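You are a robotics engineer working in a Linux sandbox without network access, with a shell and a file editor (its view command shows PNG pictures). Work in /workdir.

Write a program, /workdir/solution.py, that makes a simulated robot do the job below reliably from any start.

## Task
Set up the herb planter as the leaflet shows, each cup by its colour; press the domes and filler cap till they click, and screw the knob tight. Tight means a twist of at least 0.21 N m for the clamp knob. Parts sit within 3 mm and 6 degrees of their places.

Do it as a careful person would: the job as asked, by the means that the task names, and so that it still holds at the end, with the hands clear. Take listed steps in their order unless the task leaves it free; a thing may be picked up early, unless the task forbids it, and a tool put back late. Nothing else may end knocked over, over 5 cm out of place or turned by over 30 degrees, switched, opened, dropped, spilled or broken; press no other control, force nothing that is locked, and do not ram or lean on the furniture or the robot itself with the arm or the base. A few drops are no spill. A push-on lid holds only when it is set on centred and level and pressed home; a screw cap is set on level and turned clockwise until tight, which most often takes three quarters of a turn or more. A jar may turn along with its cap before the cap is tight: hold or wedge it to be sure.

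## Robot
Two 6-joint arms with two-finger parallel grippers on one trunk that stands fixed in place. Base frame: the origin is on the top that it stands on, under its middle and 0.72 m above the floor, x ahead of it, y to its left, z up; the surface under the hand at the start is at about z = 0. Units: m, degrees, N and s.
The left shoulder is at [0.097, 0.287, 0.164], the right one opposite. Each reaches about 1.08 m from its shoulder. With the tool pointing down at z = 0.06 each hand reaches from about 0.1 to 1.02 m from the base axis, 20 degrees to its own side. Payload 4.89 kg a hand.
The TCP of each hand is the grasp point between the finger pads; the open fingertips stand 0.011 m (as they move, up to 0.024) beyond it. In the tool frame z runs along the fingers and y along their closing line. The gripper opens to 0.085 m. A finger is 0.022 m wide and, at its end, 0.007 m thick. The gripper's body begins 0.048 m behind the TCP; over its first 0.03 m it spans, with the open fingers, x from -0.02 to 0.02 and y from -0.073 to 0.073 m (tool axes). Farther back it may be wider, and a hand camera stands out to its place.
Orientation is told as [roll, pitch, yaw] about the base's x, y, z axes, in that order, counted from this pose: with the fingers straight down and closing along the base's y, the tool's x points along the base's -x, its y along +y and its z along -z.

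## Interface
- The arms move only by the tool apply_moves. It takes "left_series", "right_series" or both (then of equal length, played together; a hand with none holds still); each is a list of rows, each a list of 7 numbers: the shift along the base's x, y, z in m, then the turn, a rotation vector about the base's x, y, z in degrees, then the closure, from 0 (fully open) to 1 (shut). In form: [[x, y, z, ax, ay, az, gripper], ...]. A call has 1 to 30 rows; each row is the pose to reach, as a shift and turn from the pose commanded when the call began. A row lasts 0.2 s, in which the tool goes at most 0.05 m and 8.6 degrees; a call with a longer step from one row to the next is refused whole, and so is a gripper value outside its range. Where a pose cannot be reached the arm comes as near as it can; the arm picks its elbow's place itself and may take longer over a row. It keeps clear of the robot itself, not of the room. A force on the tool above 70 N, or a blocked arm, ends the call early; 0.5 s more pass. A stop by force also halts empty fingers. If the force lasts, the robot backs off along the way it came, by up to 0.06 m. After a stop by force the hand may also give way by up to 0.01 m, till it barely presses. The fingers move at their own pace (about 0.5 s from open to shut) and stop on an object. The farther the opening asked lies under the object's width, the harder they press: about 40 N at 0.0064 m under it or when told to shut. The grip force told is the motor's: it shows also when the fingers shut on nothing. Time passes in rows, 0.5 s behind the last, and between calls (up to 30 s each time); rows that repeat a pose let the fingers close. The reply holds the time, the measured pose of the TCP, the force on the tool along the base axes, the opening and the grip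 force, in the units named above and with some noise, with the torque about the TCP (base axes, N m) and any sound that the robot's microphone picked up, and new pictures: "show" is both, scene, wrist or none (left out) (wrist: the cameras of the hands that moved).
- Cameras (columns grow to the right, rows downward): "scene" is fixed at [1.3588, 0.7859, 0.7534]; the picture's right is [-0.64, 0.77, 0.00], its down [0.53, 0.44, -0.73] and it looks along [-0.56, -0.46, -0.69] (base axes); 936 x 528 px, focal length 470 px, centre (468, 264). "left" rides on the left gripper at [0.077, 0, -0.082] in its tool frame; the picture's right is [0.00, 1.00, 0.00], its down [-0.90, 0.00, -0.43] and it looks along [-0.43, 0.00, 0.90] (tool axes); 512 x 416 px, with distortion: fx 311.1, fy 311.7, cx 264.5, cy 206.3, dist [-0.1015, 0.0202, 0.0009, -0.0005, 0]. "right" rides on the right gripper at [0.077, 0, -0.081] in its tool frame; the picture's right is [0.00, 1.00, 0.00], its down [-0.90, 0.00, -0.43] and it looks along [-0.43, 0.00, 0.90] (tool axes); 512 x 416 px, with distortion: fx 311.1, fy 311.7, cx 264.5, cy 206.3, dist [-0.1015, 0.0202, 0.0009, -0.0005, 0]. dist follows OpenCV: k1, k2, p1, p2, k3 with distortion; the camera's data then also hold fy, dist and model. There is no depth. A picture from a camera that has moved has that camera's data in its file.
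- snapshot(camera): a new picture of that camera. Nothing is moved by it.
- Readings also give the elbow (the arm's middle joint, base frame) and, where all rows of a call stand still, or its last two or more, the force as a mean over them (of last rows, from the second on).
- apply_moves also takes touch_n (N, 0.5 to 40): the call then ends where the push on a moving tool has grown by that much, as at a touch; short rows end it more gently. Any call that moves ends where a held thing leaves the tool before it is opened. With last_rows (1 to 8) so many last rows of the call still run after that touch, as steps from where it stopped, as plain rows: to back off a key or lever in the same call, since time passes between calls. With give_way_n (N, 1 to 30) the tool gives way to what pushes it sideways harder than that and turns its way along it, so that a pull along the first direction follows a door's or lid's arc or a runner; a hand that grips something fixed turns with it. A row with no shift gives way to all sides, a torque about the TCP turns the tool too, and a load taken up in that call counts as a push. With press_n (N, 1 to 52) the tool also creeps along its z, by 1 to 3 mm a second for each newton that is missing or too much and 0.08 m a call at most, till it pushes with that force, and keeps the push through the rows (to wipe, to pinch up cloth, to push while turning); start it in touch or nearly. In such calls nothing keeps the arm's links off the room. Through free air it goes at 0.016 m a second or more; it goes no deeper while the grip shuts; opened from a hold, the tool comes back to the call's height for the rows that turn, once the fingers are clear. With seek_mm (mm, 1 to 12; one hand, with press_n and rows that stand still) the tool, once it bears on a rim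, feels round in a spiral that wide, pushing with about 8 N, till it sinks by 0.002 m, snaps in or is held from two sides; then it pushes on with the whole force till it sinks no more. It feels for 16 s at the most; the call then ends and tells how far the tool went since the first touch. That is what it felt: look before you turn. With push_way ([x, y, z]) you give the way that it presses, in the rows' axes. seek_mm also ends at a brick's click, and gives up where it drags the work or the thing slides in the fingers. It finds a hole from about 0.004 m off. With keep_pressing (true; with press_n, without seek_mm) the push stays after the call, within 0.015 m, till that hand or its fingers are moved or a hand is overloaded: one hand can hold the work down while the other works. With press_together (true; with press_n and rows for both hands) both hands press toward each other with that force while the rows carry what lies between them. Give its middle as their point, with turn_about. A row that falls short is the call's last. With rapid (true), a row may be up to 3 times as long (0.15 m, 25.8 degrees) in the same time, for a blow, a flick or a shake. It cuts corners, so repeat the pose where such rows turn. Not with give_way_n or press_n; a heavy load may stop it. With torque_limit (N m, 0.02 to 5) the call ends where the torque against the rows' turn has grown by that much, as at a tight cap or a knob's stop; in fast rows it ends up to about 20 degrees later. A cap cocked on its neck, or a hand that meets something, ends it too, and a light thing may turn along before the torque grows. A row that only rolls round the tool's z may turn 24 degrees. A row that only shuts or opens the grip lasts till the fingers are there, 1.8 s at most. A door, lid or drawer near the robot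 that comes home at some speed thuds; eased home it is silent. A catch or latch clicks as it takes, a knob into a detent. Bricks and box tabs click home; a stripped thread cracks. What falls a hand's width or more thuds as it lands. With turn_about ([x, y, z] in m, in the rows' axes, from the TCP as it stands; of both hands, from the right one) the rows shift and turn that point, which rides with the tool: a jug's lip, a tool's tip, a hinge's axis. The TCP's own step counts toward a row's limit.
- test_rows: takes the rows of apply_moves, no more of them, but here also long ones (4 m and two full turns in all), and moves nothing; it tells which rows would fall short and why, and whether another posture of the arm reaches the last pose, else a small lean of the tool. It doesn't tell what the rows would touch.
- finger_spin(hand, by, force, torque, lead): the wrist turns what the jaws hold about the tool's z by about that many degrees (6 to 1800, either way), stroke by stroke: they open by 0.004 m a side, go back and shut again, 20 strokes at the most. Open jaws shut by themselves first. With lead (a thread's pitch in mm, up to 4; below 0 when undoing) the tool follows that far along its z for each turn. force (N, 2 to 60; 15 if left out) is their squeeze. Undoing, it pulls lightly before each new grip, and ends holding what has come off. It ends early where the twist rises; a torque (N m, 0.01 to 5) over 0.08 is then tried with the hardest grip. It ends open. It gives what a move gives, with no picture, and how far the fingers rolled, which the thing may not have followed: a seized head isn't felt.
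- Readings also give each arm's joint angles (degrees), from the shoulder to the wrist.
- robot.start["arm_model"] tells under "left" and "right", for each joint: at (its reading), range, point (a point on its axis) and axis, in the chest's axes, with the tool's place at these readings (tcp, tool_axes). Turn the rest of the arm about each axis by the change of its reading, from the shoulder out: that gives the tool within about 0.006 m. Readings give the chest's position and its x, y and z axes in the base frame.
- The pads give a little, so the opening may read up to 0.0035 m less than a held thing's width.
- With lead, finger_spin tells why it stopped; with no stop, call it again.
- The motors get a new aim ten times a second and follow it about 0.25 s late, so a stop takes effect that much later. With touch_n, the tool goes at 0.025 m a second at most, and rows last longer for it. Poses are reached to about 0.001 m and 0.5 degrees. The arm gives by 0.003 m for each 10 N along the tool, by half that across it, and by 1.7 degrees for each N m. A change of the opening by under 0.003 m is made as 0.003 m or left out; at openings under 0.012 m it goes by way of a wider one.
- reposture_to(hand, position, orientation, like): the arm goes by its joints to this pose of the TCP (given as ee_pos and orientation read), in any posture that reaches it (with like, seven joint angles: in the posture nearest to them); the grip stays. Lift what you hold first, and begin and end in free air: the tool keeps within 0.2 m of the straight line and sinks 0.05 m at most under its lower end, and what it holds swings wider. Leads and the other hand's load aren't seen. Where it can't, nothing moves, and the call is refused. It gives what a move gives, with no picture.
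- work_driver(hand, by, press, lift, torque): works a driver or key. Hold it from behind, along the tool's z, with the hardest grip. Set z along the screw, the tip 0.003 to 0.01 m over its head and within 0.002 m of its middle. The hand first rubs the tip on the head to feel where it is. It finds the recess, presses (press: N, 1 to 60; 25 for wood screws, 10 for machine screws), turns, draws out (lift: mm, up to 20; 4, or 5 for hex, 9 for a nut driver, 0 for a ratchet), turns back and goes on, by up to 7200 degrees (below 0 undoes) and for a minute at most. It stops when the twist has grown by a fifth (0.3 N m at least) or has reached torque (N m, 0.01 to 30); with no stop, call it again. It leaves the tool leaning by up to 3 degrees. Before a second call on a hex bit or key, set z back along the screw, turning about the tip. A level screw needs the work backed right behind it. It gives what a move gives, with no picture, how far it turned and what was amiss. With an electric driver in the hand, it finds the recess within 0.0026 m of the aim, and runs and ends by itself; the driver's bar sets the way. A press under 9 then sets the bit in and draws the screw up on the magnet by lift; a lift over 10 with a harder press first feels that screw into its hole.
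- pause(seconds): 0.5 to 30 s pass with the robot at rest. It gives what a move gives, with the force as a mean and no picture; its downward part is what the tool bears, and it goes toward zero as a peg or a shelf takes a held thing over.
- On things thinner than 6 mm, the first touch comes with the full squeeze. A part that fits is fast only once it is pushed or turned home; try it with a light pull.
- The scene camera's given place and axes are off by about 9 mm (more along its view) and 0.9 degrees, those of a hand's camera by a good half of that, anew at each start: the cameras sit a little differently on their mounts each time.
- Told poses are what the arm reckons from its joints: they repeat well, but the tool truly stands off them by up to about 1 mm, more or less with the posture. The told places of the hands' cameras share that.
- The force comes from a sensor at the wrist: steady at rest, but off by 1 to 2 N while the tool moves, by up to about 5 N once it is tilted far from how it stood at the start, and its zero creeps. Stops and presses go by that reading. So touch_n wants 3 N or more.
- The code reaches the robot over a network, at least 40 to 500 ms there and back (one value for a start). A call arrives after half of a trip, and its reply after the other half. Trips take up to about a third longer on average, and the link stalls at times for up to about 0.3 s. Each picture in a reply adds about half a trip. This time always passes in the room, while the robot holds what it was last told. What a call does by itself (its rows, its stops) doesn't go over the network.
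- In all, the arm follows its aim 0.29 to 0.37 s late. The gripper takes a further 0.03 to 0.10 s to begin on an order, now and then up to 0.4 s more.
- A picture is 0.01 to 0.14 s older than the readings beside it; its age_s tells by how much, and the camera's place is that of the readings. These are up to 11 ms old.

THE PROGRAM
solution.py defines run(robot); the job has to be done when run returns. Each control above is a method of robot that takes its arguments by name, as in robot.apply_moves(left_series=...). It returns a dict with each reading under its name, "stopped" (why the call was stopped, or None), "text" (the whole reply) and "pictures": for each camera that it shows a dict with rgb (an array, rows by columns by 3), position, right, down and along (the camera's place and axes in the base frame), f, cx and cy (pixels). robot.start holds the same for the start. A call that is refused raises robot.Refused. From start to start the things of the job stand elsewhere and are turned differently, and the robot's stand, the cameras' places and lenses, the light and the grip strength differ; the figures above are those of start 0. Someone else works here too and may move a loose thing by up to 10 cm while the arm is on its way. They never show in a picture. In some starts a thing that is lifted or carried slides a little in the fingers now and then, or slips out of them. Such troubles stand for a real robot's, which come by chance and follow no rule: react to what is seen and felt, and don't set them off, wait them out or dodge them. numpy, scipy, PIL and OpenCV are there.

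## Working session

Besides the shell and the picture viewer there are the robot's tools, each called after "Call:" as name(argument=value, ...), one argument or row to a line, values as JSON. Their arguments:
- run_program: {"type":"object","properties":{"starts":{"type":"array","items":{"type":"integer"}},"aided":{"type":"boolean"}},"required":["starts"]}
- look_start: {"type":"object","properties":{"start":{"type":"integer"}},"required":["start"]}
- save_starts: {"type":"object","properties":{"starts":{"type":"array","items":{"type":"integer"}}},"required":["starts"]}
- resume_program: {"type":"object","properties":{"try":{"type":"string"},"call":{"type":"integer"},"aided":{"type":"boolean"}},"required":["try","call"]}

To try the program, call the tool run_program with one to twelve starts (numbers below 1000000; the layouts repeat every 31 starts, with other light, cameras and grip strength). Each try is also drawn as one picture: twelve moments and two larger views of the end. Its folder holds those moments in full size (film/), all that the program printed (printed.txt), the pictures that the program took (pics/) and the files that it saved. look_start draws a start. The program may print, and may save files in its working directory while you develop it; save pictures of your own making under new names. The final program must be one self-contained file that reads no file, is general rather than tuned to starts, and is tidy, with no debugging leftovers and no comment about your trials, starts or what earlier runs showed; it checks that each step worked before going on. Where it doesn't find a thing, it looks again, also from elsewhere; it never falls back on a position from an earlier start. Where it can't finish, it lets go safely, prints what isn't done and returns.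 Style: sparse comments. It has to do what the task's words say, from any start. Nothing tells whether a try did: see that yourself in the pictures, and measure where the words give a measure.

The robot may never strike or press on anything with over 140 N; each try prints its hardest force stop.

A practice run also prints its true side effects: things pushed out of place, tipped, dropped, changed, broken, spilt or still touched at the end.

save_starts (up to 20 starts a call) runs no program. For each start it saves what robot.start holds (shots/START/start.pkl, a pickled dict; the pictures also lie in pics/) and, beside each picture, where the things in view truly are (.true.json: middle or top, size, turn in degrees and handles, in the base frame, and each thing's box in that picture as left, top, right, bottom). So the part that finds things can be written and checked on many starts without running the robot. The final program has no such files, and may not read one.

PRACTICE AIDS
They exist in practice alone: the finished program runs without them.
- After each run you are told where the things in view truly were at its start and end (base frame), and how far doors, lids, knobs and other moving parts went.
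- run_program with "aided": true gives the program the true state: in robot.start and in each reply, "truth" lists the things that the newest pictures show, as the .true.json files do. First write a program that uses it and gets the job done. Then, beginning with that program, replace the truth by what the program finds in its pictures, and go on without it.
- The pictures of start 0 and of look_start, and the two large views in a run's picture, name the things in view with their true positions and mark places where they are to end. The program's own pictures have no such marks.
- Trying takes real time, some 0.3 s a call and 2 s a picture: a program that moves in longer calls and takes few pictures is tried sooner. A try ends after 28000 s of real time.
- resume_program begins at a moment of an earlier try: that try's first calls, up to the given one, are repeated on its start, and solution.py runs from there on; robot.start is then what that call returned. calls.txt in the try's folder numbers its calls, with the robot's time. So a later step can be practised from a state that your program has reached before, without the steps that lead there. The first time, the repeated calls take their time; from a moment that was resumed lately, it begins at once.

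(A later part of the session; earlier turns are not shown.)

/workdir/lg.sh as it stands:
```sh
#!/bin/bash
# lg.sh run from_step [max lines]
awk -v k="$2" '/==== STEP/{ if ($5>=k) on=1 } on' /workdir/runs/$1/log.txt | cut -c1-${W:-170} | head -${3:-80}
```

```bash
cd /workdir && W=330 ./lg.sh 015_start26 15 90 | grep -v "stopped touch"
```

```text
53 124s ==== STEP 15 cap cpu 31
55 130s sight cap [-0.4  0.5  0. ] tilt 0 score 0.79
57 134s sight cap [ 0.   0.1 -0. ] tilt 0 score 0.87
62 144s grip cap tilt 8 direct True w 27.5/27.8 [-0.3 -0.1  0.3] [0.1 0.2 0.7] 39.4
65 152s hold cap [-0.   0.1 -0.1] -0.0 0.65 [-0.2  0.2 -0.2] -0.9 0.64
65 152s anchor deck [0.3 0.2 0.1] -0.17 0.84
68 155s hold cap [-0.   0.1 -0.1] -0.0 0.65 [-0.1  0.2 -0.2] -0.9 0.68
68 155s anchor deck [-0.1 -0.   0.3] 0.03 0.85
70 160s down cap left 1.4 [0.5 0. ] [0.5 0.3 1.1] [-0.   0.1 -0. ] 39.5
73 163s confirm cap [0.1 0.1 0.2] tilt 0.1 yaw 0.0 0.81
77 170s top left [0.5 0.  1.4] [0.1 0.1 0.9]
78 173s heard: snap
78 173s press 30 left [0.4 0.2 0.3] heard: snap [-8.6  0.3 29.7]
79 175s ==== STEP 16 post cpu 32
81 178s sight post [-0.3 -0.1 -0.1] tilt 0 score 0.74
83 182s sight post [0.2 0.3 0. ] tilt 0 score 0.75
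86 189s grip post tilt 0 direct True w 20.1/20.0 [-0.1 -0.2  0.3] [-0.3 -0.3  0.4] 39.4
89 194s hold post [-0.2  0.3 -0.2] -0.0 0.68 [-0.3  0.6 -0.3] -0.1 0.74
89 194s anchor deck [ 0.1  0.1 -0.1] 0.03 0.87
89 194s host tank [-0.4  0.1 -0. ] 0.00 0.75
97 212s down post left -0.1 [0.5 0.1] [0.1 0.1 0.3] [ 0.  0. -0.] 39.9
100 215s confirm post [-0.3 -0.3  0.3] tilt 0.4 yaw -0.0 0.75
100 215s ==== STEP 17 lamp cpu 34
102 220s sight lamp [0.1 0.1 0. ] tilt 0 score 0.73
104 224s sight lamp [ 0.5  0.3 -0.2] tilt 0 score 0.72
107 231s grip lamp tilt 0 direct True w 24.1/24.0 [ 0.  -0.1  0.3] [ 0.3 -0.3  0.3] 39.9
110 237s hold lamp [-0.2  0.2  0.1] -0.4 0.64 [-0.2  0.2  0.3] -1.0 0.60
110 237s anchor deck [ 0.2 -0.1 -0.2] 0.03 0.94
110 237s host post [-0.2  0.2  0. ] -0.01 0.70
113 240s hold lamp [-0.1 -0.  -0.2] -0.3 0.60 [ 0.1 -0.1 -0.5] -0.5 0.59
113 240s anchor deck [ 0.2 -0.3  0. ] -0.06 0.88
113 240s host post [0. 0. 0.] 0.00 0.00
115 249s down lamp left -0.8 [-0.2  0.2] [ 0.1 -0.4  0.6] [ 0.1  0.  -0. ] 39.9
118 252s confirm lamp [ 0.2 -0.2 -0.7] tilt 0.5 yaw 0.3 0.44
118 252s ==== STEP 18 knob cpu 35
120 256s sight knob [-0.2  0.2 -0. ] tilt 0 score 0.69
122 259s sight knob [-0.3 -0.1  0. ] tilt 0 score 0.69
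125 267s grip knob tilt 0 direct True w 29.9/28.8 [-0.   0.1 -0.2] [0.  0.2 0.2] 39.8
128 273s hold knob [-0.4  0.1 -0.3] -0.0 0.59 [-0.9  0.2  0. ] -0.0 0.64
128 273s anchor deck [-0.1  0.4 -0. ] -0.01 0.82
128 273s host post [ 0.3 -1.4 -0. ] -0.01 0.57
131 277s hold knob [-0.   0.1  0.1] 0.0 0.57 [-0.3  0.2  0.4] 0.9 0.63
131 277s anchor deck [ 0.  -0.4  0.1] -0.05 0.86
131 277s host post [0. 0. 0.] 0.00 0.00
133 280s down knob left 12.1 [0.1 0.6] [0.  0.1 0.2] [-0. -0. -0.] 39.9
134 310s spin left 10.7 None | fingers rolled: 360.0 strokes: 4 0.0449 [ 5.  2. -1.] [ 0.3 -0.3 -0.1] -11.8 {'stopped': None, 'time_s': 309.9, 'fingers rolled': 360.0, 'strokes': 4}
136 340s spin left 9.0 None | fingers rolled: 360.0 strokes: 4 0.0449 [ 2. -1. -1.] [ 0.  -0.1  0.1] -10.8 {'stopped': None, 'time_s': 340.2, 'fingers rolled': 360.0, 'strokes': 4}
138 371s spin left 7.8 None | fingers rolled: 360.0 strokes: 4 0.0449 [ 7. -4. -2.] [-0.1 -0.5  0. ] -10.6 {'stopped': None, 'time_s': 371.4, 'fingers rolled': 360.0, 'strokes': 4}
140 402s spin left 6.3 None | fingers rolled: 360.0 strokes: 4 0.0449 [15. -5.  0.] [-0.4 -1.   0. ] -9.6 {'stopped': None, 'time_s': 402.3, 'fingers rolled': 360.0, 'strokes': 4}
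142 434s spin left 5.1 None | fingers rolled: 360.0 strokes: 4 0.0449 [ 4. -4.  0.] [-0.1 -0.2  0.3] -9.7 {'stopped': None, 'time_s': 434.1, 'fingers rolled': 360.0, 'strokes': 4}
144 466s spin left 3.4 None | fingers rolled: 360.0 strokes: 4 0.0449 [  1. -10.  -1.] [-0.5 -0.2  0.5] -9.8 {'stopped': None, 'time_s': 465.6, 'fingers rolled': 360.0, 'strokes': 4}
146 492s spin left 3.5 the twist at the wrist rose to the torque asked for | fingers rolled: 146.0 strokes: 4 stopped: the twist at the wrist rose to the torque asked for 0.0452 [ 3. -6.  0.] [-0.4 -0.1  0.3] 11.2 {'stopped': 'the twist at the wrist rose to the torque asked for', 'time_s': 491.5, 'fingers rolled': 146.0, 'stroke
148 493s gripped 0.0292 [-9. -4.  1.] [0.2 0.6 1. ]
150 496s twist 0.25 stopped in row 6 (left hand): the torque grew by the amount asked; the commanded pose is now the measured one stopped in row 6 (left hand): the torque grew by the amount asked; the commanded pose is now the measured one [ 0.1 -0.4  1.6] [ -2. -14.  13.] [-1.1  0.6  0.3]
153 499s gripped 0.0292 [ 0. -4.  1.] [0.1 0.  0.3]
155 503s twist 0.35 stopped in row 11 (left hand): the torque grew by the amount asked; the commanded pose is now the measured one stopped in row 11 (left hand): the torque grew by the amount asked; the commanded pose is now the measured one [ 0.3 -0.2  3.5] [ -4. -14.  17.] [-1.   1.1  0.5]
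160 508s confirm knob [ 0.2 -0.6  0. ] tilt 0.2 yaw -0.0 0.51
161 510s END cpu 38
```

```bash
cd /workdir && W=230 ./lg.sh 015_start19 16 70 | grep -v -e "stopped touch" -e anchor -e sight
```

```text
76 165s ==== STEP 16 post cpu 48
84 180s grip post tilt 0 direct True w 19.9/20.0 [ 0.4  0.1 -0.6] [-0.2  0.9  1.4] 31.1
87 186s hold post [ 0.4 -0.1  0.1] 0.1 0.60 [ 3.4 -0.3  0.8] 1.3 0.60
87 186s host tank [0. 0. 0.] 0.00 0.00
92 199s down post left -0.1 [ 0.7 -0.1] [0.9 0.3 0.9] [-0.  -0.1  0. ] 30.7
95 202s confirm post [0.3 0.1 0. ] tilt 0.5 yaw 0.1 0.71
95 202s ==== STEP 17 lamp cpu 49
102 217s grip lamp tilt 3 direct True w 24.1/24.0 [-0.3  0.1 -0. ] [0.5 0.2 1.2] 31.1
105 222s hold lamp [ 0.2  0.2 -0.5] -0.3 0.55 [-2.2  0.2  1.2] -1.3 0.58
105 222s host post [0. 0. 0.] 0.00 0.00
108 226s hold lamp [ 0.1  0.1 -0.3] 0.1 0.53 [-2.3 -0.   1.4] -1.2 0.59
108 226s host post [0. 0. 0.] 0.00 0.00
113 238s down lamp left 0.4 [-0.1  0.4] [0.2 0.2 0.8] [ 0.  0. -0.] 30.6
116 241s confirm lamp [ 1.  -0.6 -1.2] tilt 1.4 yaw -0.6 0.24
120 245s host post [ 0.7 -1.4 -0. ] -0.00 0.41
120 245s confirm lamp [ 1.8 -1.5 -1.1] tilt 2.8 yaw 0.0 0.53
120 245s ==== STEP 18 knob cpu 51
127 263s grip knob tilt 15 direct False w 29.7/28.8 [ 0.2  0.3 -0.1] [0.1 0.5 0.2] 31.1
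128 265s resting [116, 124, 128, 27]
130 269s hold knob [-0.1  0.   0. ] -0.0 0.49 [-0.7  0.1  1.5] -2.9 0.58
132 274s aside knob [734.9 680.    0. ] tilt 0 tool 18 [ 0.8 -0.1 -1. ]
142 291s grip knob tilt 0 direct True w 29.0/28.8 [ 0.3  0.2 -0.2] [0.7 0.  1.2] 31.0
145 297s hold knob [-0.2  0.  -0.1] -0.0 0.37 [-1.6  0.   1.1] -0.4 0.58
145 297s hold search knob [-3.3  0.1 -9.5] -44.5 0.59
145 297s host post [ 1.2  0.  -0. ] 0.02 0.36
145 297s MISHAP Mishap the knob has slid in the fingers
146 300s resting []
146 300s MISHAP NoWay 
147 302s resting []
147 302s MISHAP NoWay 
148 305s resting []
148 305s MISHAP NoWay 
149 308s resting []
149 308s MISHAP NoWay 
150 310s resting []
150 310s MISHAP NoWay 
151 313s resting []
151 313s MISHAP NoWay 
152 316s resting []
152 316s MISHAP NoWay 
152 316s resting []
152 316s MISHAP NoWay 
152 316s resting []
152 316s MISHAP3 NoWay 
152 316s resting []
152 316s MISHAP3 NoWay 
152 316s resting []
152 316s MISHAP3 NoWay 
152 316s END cpu 67
```

```bash
cd /workdir && for s in 13 12; do echo == $s; W=150 ./lg.sh 015_start$s 15 120 | grep -v -e "stopped touch" -e anchor -e sight -e "heard: snap$" -e gripped | sed 's/| fingers rolled/|/; s/{.*//; s/stopped in row.*measured one//' | head -52; done
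```

```text
== 13
51 127s ==== STEP 15 cap cpu 34
58 142s grip cap tilt 0 direct True w 28.2/27.8 [-0.3 -0.1  0.1] [-0.2 -0.1  0.4] 41.5
61 147s hold cap [ 0.1 -0.2  0. ] 0.0 0.59 [ 0.8 -0.3 -0.2] 2.4 0.64
64 151s hold cap [ 0.2 -0.1  0.1] 0.0 0.60 [ 0.7 -0.3 -0.3] 1.2 0.64
67 158s down cap left 1.8 [-0.3  0.3] [-0.2 -0.2  0.7] [ 0. -0.  0.] 41.7
70 161s confirm cap [-0.1 -0.5  0.3] tilt 0.1 yaw -0.0 0.75
74 168s top left [0.6 0.  1.2] [-0.2 -0.1  0.9]
75 171s press 30 left [ 0.5 -0.1 -0.2] heard: snap [-5.6  0.  30.2]
76 173s ==== STEP 16 post cpu 35
83 187s grip post tilt 0 direct True w 19.8/20.0 [-0.9 -0.4 -0. ] [-0.1 -0.3  0.8] 42.1
86 193s hold post [-0.9 -0.4 -0.1] -0.3 0.63 [-1.1 -0.4  0. ] -0.3 0.79
86 193s host tank [-0.1  0.3 -0. ] -0.00 0.64
91 207s down post left 0.2 [ 0.1 -0.2] [-0.2  0.1  0.5] [0. 0. 0.] 42.0
94 210s confirm post [-0.4  0.4  0.1] tilt 0.4 yaw -0.1 0.85
94 210s ==== STEP 17 lamp cpu 37
102 228s grip lamp tilt 0 direct True w 24.0/24.0 [-0.7  0.1  0.2] [-0.2 -0.2  1. ] 42.2
105 235s hold lamp [-0.4 -0.5  0.1] -0.3 0.61 [-0.5 -0.5  0.2] -0.4 0.60
105 235s host post [ 0.1  0.8 -0. ] -0.01 0.75
108 239s hold lamp [-0.  -0.1 -0.2] -0.2 0.61 [ 0.1 -0.1 -0.4] -0.2 0.63
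108 239s host post [0. 0. 0.] 0.00 0.00
111 249s down lamp left -0.3 [-0.4  0.4] [ 0.1 -0.2  0.6] [-0.   0.1  0. ] 41.4
114 253s confirm lamp [ 0.5  0.6 -0.3] tilt 0.3 yaw -0.2 0.44
114 253s ==== STEP 18 knob cpu 38
121 271s grip knob tilt 4 direct False w 28.8/28.8 [-0.1 -0.7  0.5] [-0.4 -0.2  1.3] 41.7
122 273s resting [6]
124 275s hold knob [ 0.1 -0.1  0.1] 0.0 0.33 [ 0.2 -0.5  1. ] 3.0 0.73
126 280s aside knob [734.8 605.1   0. ] tilt 0 tool 18 [ 0.5  0.1 -0.4]
135 298s grip knob tilt 0 direct True w 0.0/28.8 [-0.3  0.2  0.4] [ 0.  -0.3  0.3] 30.5
139 304s track knob 0.00 [(array([-62. , -40.2,   0. ]), 0, 0.81)]
144 316s grip knob tilt 0 direct True w 28.8/28.8 [-0.3 -0.5 -0.5] [ 0.3 -0.2  0.2] 41.9
147 322s hold knob [-0.3 -0.1 -0.1] -0.0 0.53 [-1.3 -0.2  0.8] -0.1 0.70
147 322s host post [ 0.3  0.5 -0. ] -0.00 0.45
150 326s hold knob [-0.1 -0.1  0.1] 0.0 0.56 [-0.7 -0.3  0.9] 0.5 0.66
150 326s host post [0. 0. 0.] 0.00 0.00
152 330s down knob left 11.8 [-0.2  0. ] [ 0.1 -0.4  0.6] [0. 0. 0.] 42.0
153 352s heard: thud
153 352s spin left 8.6 the grip shut on nothing | heard: thud fingers rolled: 280.0 strokes: 2 stopped: the grip shut on nothing 0.0 [8. 4. 1.] [ 0.2 
157 361s twist 0.25 None  [ 0.1  0.  14.9] [2. 2. 0.] [ 0.  -0.2 -0.2]
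162 371s twist 0.35 None  [ 0.1  0.1 15. ] [-1. -1.  0.] [-0.2  0.  -0.3]
167 376s confirm knob [ 0. -0.  0.] tilt 0.4 yaw -0.0 0.14
171 382s host post [0. 0. 0.] 0.00 0.00
171 382s confirm knob [-0.3 -0.2 -0. ] tilt 0.4 yaw 0.0 0.24
171 382s track knob 0.07 [(array([ -31.7,  -25.3, -216.9]), 0, 0.54)]
171 382s MISHAP Mishap the knob isn't on its seat
174 391s MISHAP NoWay 
175 396s make_way [] 0 None
177 400s MISHAP NoWay 
178 405s make_way [] 0 None
180 410s track knob 0.48 [(array([0.7, 0.2, 0. ]), 0, 0.48)]
180 410s MISHAP NoWay 
181 415s make_way [] 0 None
183 419s MISHAP NoWay 
== 12
52 119s ==== STEP 15 cap cpu 30
59 135s grip cap tilt 0 direct False w 27.6/27.8 [0.1 0.1 0.1] [ 0.  -0.1  0.2] 38.9
60 136s resting [245, 251, 253, 168, 186, 176, 181]
62 143s hold cap [0.  0.2 0. ] -0.0 0.62 [ 0.1  0.5 -0.1] -1.0 0.74
64 148s aside cap [670.4 198.8  13.9] tilt 90 tool 0 [ 0.3  0.2 -0.1]
74 169s grip cap tilt 37 direct False w 28.0/27.8 [-0.  -0.7 -0.7] [1.3 1.8 0.3] 38.5
75 171s resting [1]
77 175s hold cap [-0.2  0.1  0.1] -0.1 0.64 [-1.2  0.1  1.1] -1.2 0.70
79 180s aside cap [485.1 -20.2   8. ] tilt 0 tool 52 [-0.1 -0.  -0.3]
88 197s grip cap tilt 0 direct True w 28.0/27.8 [-0.4 -0.   0.4] [ 0.6 -0.5  0.5] 39.0
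91 204s hold cap [-0.   0.1 -0. ] 0.0 0.54 [ 0.3  0.3 -0.2] 0.6 0.56
94 207s hold cap [ 0.  -0.1 -0.1] -0.0 0.53 [ 0.  -0.1 -0.5] -1.3 0.59
99 216s down cap left 2.0 [ 0.3 -0.5] [ 0.4 -0.2  0.6] [ 0.   0.1 -0. ] 38.9
102 219s confirm cap [-0.3  0.1  0. ] tilt 0.0 yaw -0.0 0.79
107 227s top left [-0.1 -0.6  1.6] [ 0.7 -0.1  0.8]
108 229s press 30 left [-0.2 -0.5  0.2] heard: snap [-7.6 -0.8 29.9]
109 231s ==== STEP 16 post cpu 38
116 246s grip post tilt 0 direct True w 19.9/20.0 [-0.2 -0.5  0.3] [0.2 0.1 0.6] 38.3
119 252s hold post [-0.5  0.1 -0.1] -0.2 0.75 [-0.7  0.2 -0.5] -0.4 0.78
119 252s host tank [-0.1 -0.3 -0. ] -0.00 0.73
126 267s down post left 0.3 [-0.5 -0.1] [-0.3  0.5  0.4] [ 0.   0.1 -0. ] 38.9
129 270s confirm post [-0.8  0.2  0.4] tilt 0.2 yaw -0.2 0.72
129 270s ==== STEP 17 lamp cpu 39
138 288s grip lamp tilt 0 direct True w 24.1/24.0 [-0.  -0.5  0.2] [0.8 0.6 1.2] 38.6
142 297s hold lamp [-0.8 -0.  -1. ] -0.2 0.62 [-3.6  0.1  0.9] -1.9 0.60
142 297s host post [0. 0. 0.] 0.00 0.00
145 300s hold lamp [ 0.1  0.1 -0.3] -0.1 0.64 [-2.7  0.1  1.7] -1.7 0.60
145 300s host post [0. 0. 0.] 0.00 0.00
147 308s down lamp left 0.3 [-0.5 -0.1] [ 0.6 -0.5  0.9] [0.1 0.1 0. ] 39.1
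150 311s confirm lamp [ 2.  -1.1 -1.7] tilt 2.7 yaw -0.1 0.75
150 311s ==== STEP 18 knob cpu 41
158 329s grip knob tilt 3 direct True w 30.1/28.8 [-0.2 -0.4  0.5] [0.6 0.4 1.8] 39.1
161 336s hold knob [0. 0. 0.] 0.0 0.62 [-0.1  0.   0.2] 0.3 0.60
161 336s host post [ 0.7  0.9 -0. ] -0.00 0.31
164 339s hold knob [-0.  0. -0.] -0.0 0.55 [ 0.2 -0.  -0.3] 0.2 0.56
164 339s host post [0. 0. 0.] 0.00 0.00
166 343s down knob left 12.6 [-0.1  0.2] [ 0.4 -0.4  0.9] [ 0.1  0.1 -0. ] 39.1
167 363s spin left 13.3 None |: 360.0 strokes: 3 0.0451 [-3.  4. -1.] [ 0.3  0.2 -0.3] -32.8 
169 393s spin left 13.6 None |: 360.0 strokes: 4 0.0444 [ 0. 11. -1.] [ 0.8 -0.1 -0.3] -32.9 
171 422s spin left 12.8 None |: 360.0 strokes: 4 0.0444 [1. 5. 0.] [ 0.4 -0.1 -0.3] -32.4 
173 452s spin left 12.0 None |: 360.0 strokes: 4 0.0444 [-6.  6. -1.] [ 0.5  0.3 -0.2] -31.9 
175 484s spin left 11.0 None |: 360.0 strokes: 4 0.0444 [-3.  9.  1.] [0.7 0.1 0.3] -31.6 
177 514s spin left 10.1 None |: 360.0 strokes: 4 0.0444 [-2.  5. -1.] [0.4 0.  0.1] -31.6 
179 544s spin left 9.2 None |: 360.0 strokes: 4 0.0444 [-3.  5.  0.] [0.5 0.  0. ] -31.0 
181 570s spin left 8.8 the twist at the wrist rose to the torque asked for |: 127.0 strokes: 4 stopped: the twist at the wrist rose to 
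185 573s twist 0.25  stopped in row 5 (le
190 580s twist 0.35  stopped in row 10 (
195 584s confirm knob [0.3 0.  0.1] tilt 0.0 yaw 0.0 0.23
199 589s host post [0. 0. 0.] 0.00 0.00
199 589s confirm knob [ 0.7 -1.6  0. ] tilt 0.2 yaw 0.0 0.49
200 592s END cpu 44
```

```bash
cd /workdir && wc -l src/*.py devrun.py && cat src/i_job.py
```

```text
   189 src/a_geo.py
   133 src/b_shape.py
   100 src/c_parts.py
    85 src/d_fit.py
   178 src/e_arm.py
    42 src/f_see.py
   422 src/g_find.py
   321 src/h_plan.py
   535 src/i_job.py
    54 devrun.py
  2059 total
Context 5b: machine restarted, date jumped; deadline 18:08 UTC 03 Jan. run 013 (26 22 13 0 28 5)
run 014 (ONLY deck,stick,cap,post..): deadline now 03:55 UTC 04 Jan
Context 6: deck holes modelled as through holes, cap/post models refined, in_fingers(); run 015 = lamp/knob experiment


# ---------------------------------------------------------------- the job

CUP_LEVEL = DECK_THICK - 40.3
SEATS = [Seat("pump", "tank", at(*PUMP_SEAT), 11, peek=(0, 0, 80)),
         Seat("deck", "tank", at(0, 0, DECK_SEAT), 6, peek=(0, 0, 120)),
         *[Seat(colour, "deck", at(*hole, CUP_LEVEL), 40.3, 16, 4) for colour, hole in CUP_HOLES.items()],
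         *[Seat("pellet", colour, at(0, 0, 6.5), 50, 46, 12) for colour in CUP_HOLES],
         *[Seat("dome", colour, at(0, 0, 49.5), 20, 8, clicks=True) for colour in CUP_HOLES],
         Seat("stick", "deck", at(*STICK_HOLE, DECK_THICK - 49.7), 49.7, 53, 8),
         Seat("cap", "deck", at(*FILLER_HOLE, DECK_THICK - 9.4), 9.4, 8, 1.5, clicks=True),
         Seat("post", "tank", at(*SOCKET), 40, drop=25, peek=(0, -38, 55)),
         Seat("lamp", "post", at(0, 0, 170), 30, peek=(0, -45, 20)),
         Seat("knob", "post", at(0, 0, 188), 12, drop=12)]
# Bearing and radius from the shoulder, the hand's spin and its outward lean.
SURVEY = [(10, 0.58, 0, 0), (33, 0.72, 0, 0), (12, 0.76, 55, 0), (28, 0.82, 150, -25), (8, 0.86, 155, -25),
          (4, 0.70, 160, 15), (-14, 0.76, 105, 0), (-18, 0.58, 150, 20), (-45, 0.62, 120, 0), (-72, 0.45, 60, -10),
          (-52, 0.38, -20, -15), (-26, 0.50, 0, -15), (-12, 0.58, -70, -10), (-2, 0.78, -10, 0)]
PECKS = np.vstack([0 * X, circle(1.3, 0, n=5)[[0, 2, 4, 1, 3]], circle(2.5, 0, n=7)[[0, 3, 6, 2, 5, 1, 4]]])
TOUCH = 5


class Mishap(Exception):
    """A step went wrong in a way that another try may mend."""


class NoWay(Mishap):
    """The arm finds no free way to do a step."""


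class Job:
    def __init__(self, robot):
        self.robot, self.hand = robot, Hand(robot, "left")
        self.world = World(self.hand.arm.base)
        self.planner = Planner(self.world, self.hand.arm)
        self.mount = self.grey = self.leaflet_place = None
        self.held = self.grip = None

    # ------------------------------------------------------------ moving

    @property
    def span(self):
        return self.grip.width if self.held else self.hand.aperture

    def move(self, poses, touch=None, **options):
        """Plays poses; tells whether a touch ended them, and raises if anything else did."""
        stopped = self.hand.follow(poses, **options, **({"touch_n": touch} if touch else {}))
        if stopped: note("stopped", stopped[:110] if "as much as was asked" not in stopped else "touch")  # dev
        if self.held and ("left the tool" in (stopped or "") or not self.hand.holds(self.grip.width)):
            thing, self.held = self.held[0], None
            thing.pose = self.hand.pose @ Pose(-thing.shape.middle)
            thing.score = 0
            raise Mishap(f"the {thing.name} slipped out")
        if stopped and "blocked" in stopped:
            self.planner.blocked.append(self.hand.joints)
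        if stopped and not (touch and "as much as was asked" in stopped):
            raise Mishap("the hand was stopped")
        return bool(stopped)

    def line(self, goal, step=0.02, rest=0, **options):
        return self.move(between(self.hand.pose, goal, step) + [goal] * rest, **options)

    def settle(self, goal, point=(0, 0, 0), within=0.4 * MM):
        """Corrects the pose till a point that rides with the tool is where it should be."""
        for _ in range(4):
            self.line(goal, rest=1)
            here = self.hand.pose
            if spread(here(point), goal(point)) < within and np.linalg.norm(turn_of(here.R @ goal.R.T)) < 0.5:
                break

    def travel(self, goal):
        start = self.hand.pose

        def path(a, b):
            return self.planner.path(a, b, self.span, self.held, self.hand.joints)

        poses = path(start, goal)
        for bearing, radius in ((0, 0.7), (-15, 0.65), (-35, 0.55), (10, 0.7)):
            if poses is None:
                spin = wrap(start.toward(goal, 0.5).yaw - 180 - bearing).clip(-150, 150)
                via = self.planner.aloft(bearing, radius, spin)
                legs = path(start, via), path(via, goal)
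                poses = legs[0] + legs[1] if all(legs) else None
                note("via", bearing, poses is not None)  # dev
        if poses is None:
            raise NoWay()
        self.move(poses + [goal])

    # ------------------------------------------------------------ looking

    def picture(self):
        view = View(self.robot.snapshot(camera="left")["pictures"]["left"], self.mount, self.grey)
        view.cover(fingers(self.hand.width).silhouette(view, self.hand.pose), 4)
        if self.held:
            self.check_hold(view)
            view.cover(self.held[0].shape.silhouette(view, self.held[0].pose), 3)
        return view

    def look(self):
        view = self.picture()
        self.world.hide_leaflet(view)
        return view

    def go_to_see(self, point, distance, views=(), near=None, eyes=()):
        eyes = [view.pose.p for view in views] + list(eyes)
        near = self.hand.joints if near is None else near
        for share in (1, 1.2, 0.85, 1.45):
            pose = self.planner.viewpoint(point, share * distance, self.span, near, eyes, self.held)
            if pose:
                return self.travel(pose)
        raise NoWay()

    def look_round(self, point, distance, count):
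        views = []
        for _ in range(count):
            self.go_to_see(point, distance, views)
            views.append(self.look())
        return views

    def survey(self):
        """Clears the right arm away, looks over the whole table, calibrates the camera and finds everything."""
        hand, right, world = self.hand, Hand(self.robot, "right"), self.world
        self.line(Pose([*hand.pose.p[:2], 0.36], hand.pose.R), 0.04)
        raised = right.pose.shifted(0.05 * Z)
        right.follow(between(right.pose, raised) + between(raised, Pose(right.arm.base + [0.29, 0.02, 0.24], DOWN)))
        shots = []
        for goal in (self.planner.aloft(*place) for place in SURVEY):
            ends = hand.joints, hand.arm.inverse(goal.p, goal.R)[0]
            p, R, _, _ = hand.arm.forward(np.linspace(*ends, int(len(between(hand.pose, goal)) * 1.15) + 2))
            self.move([Pose(*pose) for pose in zip(p[1:], R[1:])] + [goal])
            shots.append((self.robot.snapshot(camera="left")["pictures"]["left"], hand.pose))

        def seen():
            views = [View(picture, self.mount, self.grey) for picture, _ in shots]
            for view, (_, pose) in zip(views, shots):
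                view.cover(fingers(FULL_OPENING).silhouette(view, pose), 4 if self.mount else 30)
            return views

        self.mount = calibrate(seen())
        self.grey = table_grey(seen())
        views = seen()
        world.map_table(views)
        world.complete(views, ["tank", "tray"])
        correction = Pose(world.height_error(views) * CAMERA.R[2])
        self.mount = self.mount @ correction
        for view in views:
            view.pose = view.pose @ correction
        world.things = [world.refine(thing.kind, thing.pose, views, [thing]) for thing in world.things]
        world.complete(views, KINDS)
        note("mount", self.mount.p / MM, [(t.name, round(float(t.score), 2)) for t in world.things if t.score < 0.5], len(world.things))  # dev

    def look_for(self, name, around=None):
        """Searches for a missing thing: first about a place, then over the whole table."""
        world, kind, views = self.world, KINDS[name], []
        if around is not None:
            point = with_height(around[:2], world.ground(around[:2]))
            views = self.look_round(point, 0.4, 3)
            found = name == "post" and world.post_in_holder(views) or world.search(kind, views, point, 0.3)
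            note("look_for", name, [(t.middle, t.score) for t in found])  # dev
            if found and found[0].score > 0.42:
                world.things += found
                return
        for goal in (self.planner.aloft(*place) for place in SURVEY):
            if self.planner.room(goal.p, goal.R, self.hand.aperture) > 0.01:
                self.travel(goal)
                views.append(self.look())
        self.check_large(views, with_height(world.centre, 0), 1)
        for thing in [t for t in world.things if t.kind.grips and not t.home]:
            if not world.track(thing, views):
                world.things.remove(thing)
        world.complete(views, KINDS)

    def check_large(self, views, point, radius):
        """Follows the planter and the post, should they have been moved."""
        for thing in [self.world.anchor()] + [t for t in self.world.all("post") if not t.home]:
            if thing and thing.shape.distance(thing.pose.local(point)) < radius and self.world.well_seen(thing, views):
                self.world.track(thing, views)

    def check_around(self, point):
        """Finds anew whatever lies about a place."""
        views = self.look_round(point, 0.36, 3)
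        self.check_large(views, point, 0.25)
        for thing in self.world.things:
            loose = thing.kind.grips and not thing.home and not (self.held and thing is self.held[0])
            if loose and spread(thing.middle, point) < 0.18 and self.world.well_seen(thing, views):
                self.world.track(thing, views)

    # ------------------------------------------------------------ picking up

    def choose(self, seat):
        """The loose part of this kind that is nearest to the arm."""
        loose = [thing for thing in self.world.all(seat.part) if not thing.home]
        for thing in loose:
            if thing.score == 0:
                self.world.things.remove(thing)
                self.look_for(thing.name, thing.middle)
                return self.choose(seat)
        if not loose:
            self.look_for(seat.part)
            loose = [thing for thing in self.world.all(seat.part) if not thing.home]
        if not loose or not self.world.one(seat.host):
            raise Mishap(f"the {seat.part} or the {seat.host} isn't to be seen")
        return min(loose, key=lambda thing: spread(thing.middle, self.world.base) + thing.failures)

    def sight(self, thing, views):
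        """Takes another picture of a thing and fits it anew; returns the pictures that still hold."""
        before, views = thing.middle, views[-2:] + [self.look()]
        if not self.world.track(thing, views):
            thing.score = 0
            raise Mishap(f"the {thing.name} is gone")
        note("sight", thing.name, (thing.middle - before) / MM, f"tilt {thing.pose.tilt:.0f} score {thing.score:.2f}")  # dev
        return views if np.linalg.norm(thing.middle - before) < 0.012 else views[-1:]

    def pick(self, thing, seat):
        hand, planner = self.hand, self.planner
        grip = planner.grip(thing, seat, hand.joints)
        hover = grip and grip.tool @ Pose(-HOVER * Z)
        hand.aim_at(FULL_OPENING)
        hint = {"near": hand.arm.inverse(hover.p, hover.R)[0], "eyes": [hover(CAMERA.p)]} if grip else {}
        self.go_to_see(thing.middle, 0.3, **hint)
        views = self.sight(thing, [])
        self.check_large(views, thing.middle, 0.2)
        for _ in range(4):
            if not planner.can_do(thing, seat):
                raise NoWay()
            grip = planner.grip(thing, seat, hand.joints)
            hover = grip.tool @ Pose(-HOVER * Z)
            if len(views) > 1 and np.linalg.norm(hover.p - hand.pose.p) < 0.03 and len(between(hand.pose, hover)) < 5:
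                break
            hand.aim_at(max(grip.opening, 0.06))
            self.travel(hover)
            views = self.sight(thing, views)
        else:
            raise Mishap(f"the {thing.name} can't be made out")
        hand.aim_at(grip.opening)
        self.settle(hover, within=0.8 * MM)
        if self.line(grip.tool, 0.01, touch=TOUCH):
            if np.linalg.norm(hand.pose.p - grip.tool.p) > 0.004:
                self.line(hover, 0.012)
                thing.missed.append(grip.tool.R)
                self.check_around(thing.middle)
                raise Mishap(f"something is in the way of the {thing.name}")
        if np.linalg.norm(hand.pose.p - grip.tool.p) > 0.0012:
            self.line(grip.tool, rest=1, touch=TOUCH)
        hand.open_to(grip.width - 0.004 if thing.shape.clear else 0)
        note("grip", thing.name, f"tilt {angle_between(grip.tool.axis, -Z):.0f} direct {grip.direct} w {hand.width / MM:.1f}/{grip.width / MM:.1f}", (hand.pose.p - grip.tool.p) / MM, hand.read("force"), hand.read("gripper_force"))  # dev
        if not (hand.holds(grip.width) and -0.006 < hand.width - grip.width < 0.002):
            thing.missed.append(grip.tool.R)
            raise Mishap(f"the {thing.name} isn't gripped well")
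        self.grip, self.held = grip, (thing, grip.tool.inv @ thing.kind.plain(thing.pose))
        slid = hand.pose.local(grip.tool.p) * [1, 0, 1]
        self.held = thing, Pose(slid) @ self.held[1]
        self.line(hand.pose.shifted(LIFT * Z), 0.012)

    def check_hold(self, view):
        (thing, hold), tool = self.held, self.hand.pose
        found = in_fingers(view, thing.kind, tool, tool @ hold, tool(self.grip.tool.local(self.grip.point)))
        thing.pose, thing.score, self.held = found.pose, found.score, (thing, tool.inv @ found.pose)

    # ------------------------------------------------------------ putting down

    def release(self):
        thing, hold = self.held
        thing.pose, self.held = self.hand.pose @ hold, None
        self.hand.open_to(self.grip.width + 0.009)
        here = self.hand.pose
        ways = [0.06 * unit(Z - share * here.axis) for share in (9, 1, 0)]
        rooms = [self.planner.room(here.p + way, here.R, self.hand.aperture)[0] for way in ways]
        self.line(here.shifted(ways[int(np.argmax(np.minimum(rooms, 0.002)))]), 0.012)

    def set_aside(self, seat):
        """Sets the held thing down where it can be taken better."""
        thing, hold = self.held
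        tool = self.planner.resting_place(thing, hold, self.grip.width, self.hand.pose, self.hand.joints, seat)
        if tool is None:
            raise NoWay()
        self.travel(tool.shifted(0.04 * Z))
        self.picture()
        if angle_between(self.held[1].axis, hold.axis) > 12:
            raise Mishap(f"the {thing.name} has swung in the fingers")
        goal, here = tool @ hold, self.hand.pose
        R = align(thing.pose.axis, goal.axis) @ here.R
        tool = Pose(goal.p - R @ self.held[1].p, R)
        self.line(tool.shifted(0.03 * Z))
        self.line(tool.shifted(-0.005 * Z), 0.003, touch=TOUCH - 1)
        note("aside", thing.name, goal.p / MM, f"tilt {goal.tilt:.0f} tool {angle_between(tool.axis, -Z):.0f}", (self.hand.pose.p - tool.p) / MM)  # dev
        self.release()

    def aimed(self, seat):
        """The tool pose nearest to the present one that has the held part on its seat."""
        (thing, hold), goal = self.held, self.planner.goal(seat)
        now = self.hand.pose @ hold
        if thing.kind.period:
            R = max((goal.R @ spin for spin in thing.kind.spins), key=lambda R: np.trace(R.T @ now.R))
        else:
            R = align(now.axis, goal.axis) @ now.R
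        return Pose(goal.p, R) @ hold.inv

    def height_left(self, seat):
        return (self.hand.pose @ self.held[1]).p[2] - self.planner.goal(seat).p[2]

    def aim(self, seat):
        """Fits the held part and what takes it in one picture; tells whether that is where it was."""
        thing, hold = self.held
        found = self.world.fix_host(seat, [self.picture()])
        if angle_between(self.held[1].axis, hold.axis) > 8 or np.linalg.norm(self.held[1].p - hold.p) > 0.008:
            self.grip.direct = angle_between(self.held[1].axis, -Z) < seat.pitch + 10
            raise Mishap(f"the {thing.name} has slid in the fingers")
        return found

    def insert(self, seat):
        thing, hold = self.held
        tool = self.planner.placing(thing, hold, self.grip.width, seat, self.hand.joints, -0.002)
        if tool is None:
            return self.set_aside(seat)
        self.travel(tool.shifted(seat.depth * Z + self.planner.goal(seat).R @ seat.peek))
        if not self.aim(seat):
            self.back_off()
            self.world.track(self.world.anchor(), self.look_round(self.world.anchor().middle, 0.42, 2))
            raise Mishap("the planter isn't where it was")
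        self.line(self.aimed(seat).shifted((seat.depth + 0.022) * Z))
        self.line(self.aimed(seat).shifted((seat.depth + 0.007) * Z), 0.005, rest=1, touch=TOUCH)
        if thing.name != "post":
            self.aim(seat)
        self.hand.sounds.clear()
        self.lower(seat)
        if thing.name == "knob":
            self.screw(seat)
        self.release()
        self.confirm(thing, seat)

    def lower(self, seat):
        """Lowers the held part into its seat; where it meets the rim, it is lifted and tried a little to the side."""
        hand, tool, height = self.hand, self.aimed(seat), seat.depth + 0.003
        for offset in PECKS:
            self.settle(tool.shifted(offset + height * Z), self.held[1].p)
            top = hand.pose
            depths = np.r_[np.arange(1, 25) * MM, np.arange(0.027, 0.08, 0.003)]
            self.move([top.shifted(-depth * Z) for depth in depths[depths < height + 0.003]], touch=3.5)
            left = self.height_left(seat)
            note("down", seat.part, f"left {left / MM:.1f}", ((hand.pose @ self.held[1]).p - self.planner.goal(seat).p)[:2] / MM, hand.read("force"), hand.read("moment"), hand.read("gripper_force"))  # dev
            if left < seat.drop + 0.003:
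                return
            height = left + 0.004
            self.line(hand.pose.shifted(0.004 * Z))
        raise Mishap(f"the {seat.part} doesn't go in")

    def press_home(self, thing, seat):
        """Presses on top of a part with the shut fingers till it clicks; tells whether they met it."""
        hand, top = self.hand, thing.shape.corners[:, 2].max()
        tool = self.planner.placing(thing, Pose((top + fingertip(0)) * Z, DOWN).inv, 0, seat, hand.joints, -0.002)
        if tool is None:
            raise NoWay()
        hand.open_to(0)
        self.travel(tool.shifted(0.025 * Z))
        self.settle(tool.shifted(0.012 * Z), within=0.8 * MM)
        met = self.line(hand.pose.shifted(-0.017 * Z), 0.002, touch=4)
        note("top", f"left {(hand.pose.p - tool.p) / MM}", hand.read("force"))  # dev
        for force in (30, 42, 52):
            if met and not hand.clicked:
                self.move([hand.pose] * 8, press_n=force)
                note("press", force, f"left {(hand.pose.p - tool.p) / MM}", hand.said, hand.read("force"))  # dev
        self.line(hand.pose.shifted(0.04 * Z), 0.01)
        hand.aim_at(FULL_OPENING)
        return met

    def screw(self, seat):
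        hand = self.hand
        for _ in range(8):
            hand.call("finger_spin", hand="left", by=360, force=20, torque=0.25, lead=2.5)
            note("spin", f"left {self.height_left(seat) / MM:.1f}", hand.reading["stopped"], "|", hand.said, hand.width, hand.read("moment") * 100, hand.read("force"), hand.joints[5], {k: v for k, v in hand.reading.items() if not k.startswith(("left", "right", "chest", "text", "pictures"))})  # dev
            self.robot.snapshot(camera="left")  # dev
            if hand.reading["stopped"]:
                break
        for limit in (0.25, 0.35):
            hand.open_to(0)
            start = hand.pose
            note("gripped", hand.width, hand.read("moment") * 100, hand.read("force"))  # dev
            self.robot.snapshot(camera="left")  # dev
            stopped = hand.follow([start @ Pose(R=about_z(a)) for a in np.arange(0.5, 15.1, 0.5)], torque_limit=limit)
            note("twist", limit, stopped, hand.said, turn_of(start.R.T @ hand.pose.R), hand.read("moment") * 100, hand.read("force"))  # dev
            self.robot.snapshot(camera="left")  # dev
            hand.open_to(0.038)

    def shows_seated(self, thing, seat, views):
        """Whether the pictures show a part on its seat; it is then taken to be there."""
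        goal, before = self.planner.goal(seat), thing.pose
        thing.pose = Pose(goal.p, max((goal.R @ spin for spin in thing.kind.spins),
                                      key=lambda R: np.trace(R.T @ before.R)))
        pose, score = self.world.refit(thing, views, [1.5, 1.5, 1.5, 2, 2, 2 * bool(thing.kind.period)])
        distance, angle = apart(thing.kind, pose, thing.pose)
        note("confirm", thing.name, (pose(thing.shape.middle) - thing.middle) / MM, f"tilt {pose.tilt:.1f} yaw {wrap(pose.yaw - thing.pose.yaw):.1f} {score:.2f}")  # dev
        if score > 0.3 and distance < (0.008 if "post" in (seat.part, seat.host) else 0.003) and angle < 6:
            return True
        thing.pose = before
        return False

    def confirm(self, thing, seat):
        """Checks that a part has stayed on its seat, and presses it home if it has to click."""
        views = [self.picture()]
        if not self.shows_seated(thing, seat, views) and not self.hand.clicked:
            self.hand.aim_at(FULL_OPENING)
            views = self.look_round(thing.middle, 0.26, 2)
            self.world.fix_host(seat, views)
            if not self.shows_seated(thing, seat, views):
                thing.score *= self.world.track(thing, views)
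                raise Mishap(f"the {thing.name} isn't on its seat")
        if seat.clicks and not self.hand.clicked:
            thing.score *= self.press_home(thing, seat)
            if not self.hand.clicked:
                raise Mishap(f"the {thing.name} doesn't click")
        thing.home = True
        if thing.name == "deck":
            thing.kind = SEATED_DECK

    # ------------------------------------------------------------ the leaflet

    def shift_leaflet(self, leaflet, goal):
        """Pinches the leaflet's top edge and carries it, just off the table, to a pose."""
        hand = self.hand
        self.see_leaflet(leaflet)
        grip = self.planner.leaflet_grip(leaflet, goal)
        if grip is None:
            raise Mishap("the leaflet is out of reach")
        hand.aim_at(0.035)
        self.travel(leaflet.pose @ grip @ Pose(-LIFT * Z))
        if self.line(leaflet.pose @ grip, 0.01, touch=3):
            raise Mishap("the leaflet isn't where it was seen")
        hand.open_to(0)
        note("leaflet grip", hand.width, hand.read("force"), hand.read("moment"))  # dev
        if hand.width > 0.001:
            motion = goal @ leaflet.pose.inv
            start = hand.pose
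            end, up = motion @ start, 0.006 * Z
            self.move(between(start, start.shifted(up)) + between(start.shifted(up), end.shifted(up), 0.008))
            note("leaflet carried", hand.width, hand.read("force"), hand.read("moment"))  # dev
            self.line(end, rest=1)
            leaflet.pose = goal
        hand.open_to(0.035)
        self.line(hand.pose @ Pose(-LIFT * Z), 0.012)
        self.see_leaflet(leaflet)

    def see_leaflet(self, leaflet):
        views = []
        self.hand.aim_at(FULL_OPENING)
        for _ in range(2):
            self.go_to_see(leaflet.pose([0, 0.03, 0.14]), 0.38, views)
            views.append(self.picture())
        before = leaflet.pose  # dev
        found = self.world.track(leaflet, views)
        note("leaflet", found, (leaflet.pose.p - before.p) / MM, leaflet.pose.yaw - before.yaw, leaflet.score)  # dev

    def make_way(self, seat):
        """Moves the leaflet out of the way of the parts that it bars."""
        world, leaflet = self.world, self.world.one("leaflet")
        seats = {s.part: s for s in SEATS[SEATS.index(seat):][::-1] if s.host != "post"}
        jobs = [(t, seats[t.name]) for t in world.things if t.name in seats and not t.home]
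        goal = leaflet and self.planner.leaflet_goal(leaflet, jobs)
        if goal:
            self.leaflet_place = self.leaflet_place or leaflet.pose
            self.shift_leaflet(leaflet, goal)
        else:
            self.planner.leaflet_margin = max(self.planner.leaflet_margin - 0.005, -0.011)

    def restore_leaflet(self):
        leaflet = self.world.one("leaflet")
        for _ in range(3):
            if not self.leaflet_place or spread(leaflet.middle, self.leaflet_place(LEAFLET.middle)) < 0.012:
                return
            goals = [self.leaflet_place.toward(leaflet.pose, share) for share in np.arange(0, 1, 0.05)]
            goal = next((pose for pose in goals if self.planner.leaflet_fits(leaflet, pose)), None)
            if goal:
                self.shift_leaflet(leaflet, goal)

    # ------------------------------------------------------------ the steps

    def back_off(self):
        """Lifts the hand out of whatever it has met."""
        if not self.held and self.hand.read("gripper_force") > 1:
            self.hand.open_to(min(self.hand.width + 0.016, FULL_OPENING))
        here = self.hand.pose
        ways = [0.05 * Z, -0.05 * here.axis] if self.held else [-0.05 * here.axis, 0.05 * Z]
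        for way in ways:
            if not np.isnan(self.hand.arm.inverse(here.p + way, here.R)).any():
                return self.line(here.shifted(way), 0.012)

    def do(self, seat):
        """Brings one part home; tells whether that worked."""
        before, failures, thing = sum(thing.home for thing in self.world.things), 0, None
        for _ in range(10):
            try:
                if not self.held:
                    thing = self.choose(seat)
                    self.pick(thing, seat)
                if self.grip.direct and failures < 3:
                    self.insert(seat)
                else:
                    self.set_aside(seat)
                    failures = 0
            except Mishap as mishap:
                note("MISHAP", type(mishap).__name__, mishap)  # dev
                failures += bool(self.held)
                if thing:
                    thing.failures += 1
                try:
                    self.back_off()
                    if isinstance(mishap, NoWay) and not self.held:
                        self.make_way(seat)
                except Mishap as other:
                    note("MISHAP2", type(other).__name__, other)  # dev
            if sum(thing.home for thing in self.world.things) > before:
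                return True
        return False

    def finish(self, seat):
        """Lets go of anything that is still held, puts the leaflet back and lifts the hand clear."""
        for _ in range(3):
            try:
                if self.held:
                    self.set_aside(seat)
                self.restore_leaflet()
                return self.travel(Pose([*self.world.base[:2] + [0.45, -0.1], 0.38], DOWN))
            except Mishap as mishap:
                note("MISHAP3", type(mishap).__name__, mishap)  # dev


def run(robot):
    job = Job(robot)
    job.survey()
    left = list(SEATS)
    while left and job.do(left[0]):
        left.pop(0)
    job.finish(left and left[0])
    print("Not done: " + ", ".join(seat.part for seat in left) if left else "Done.")
```

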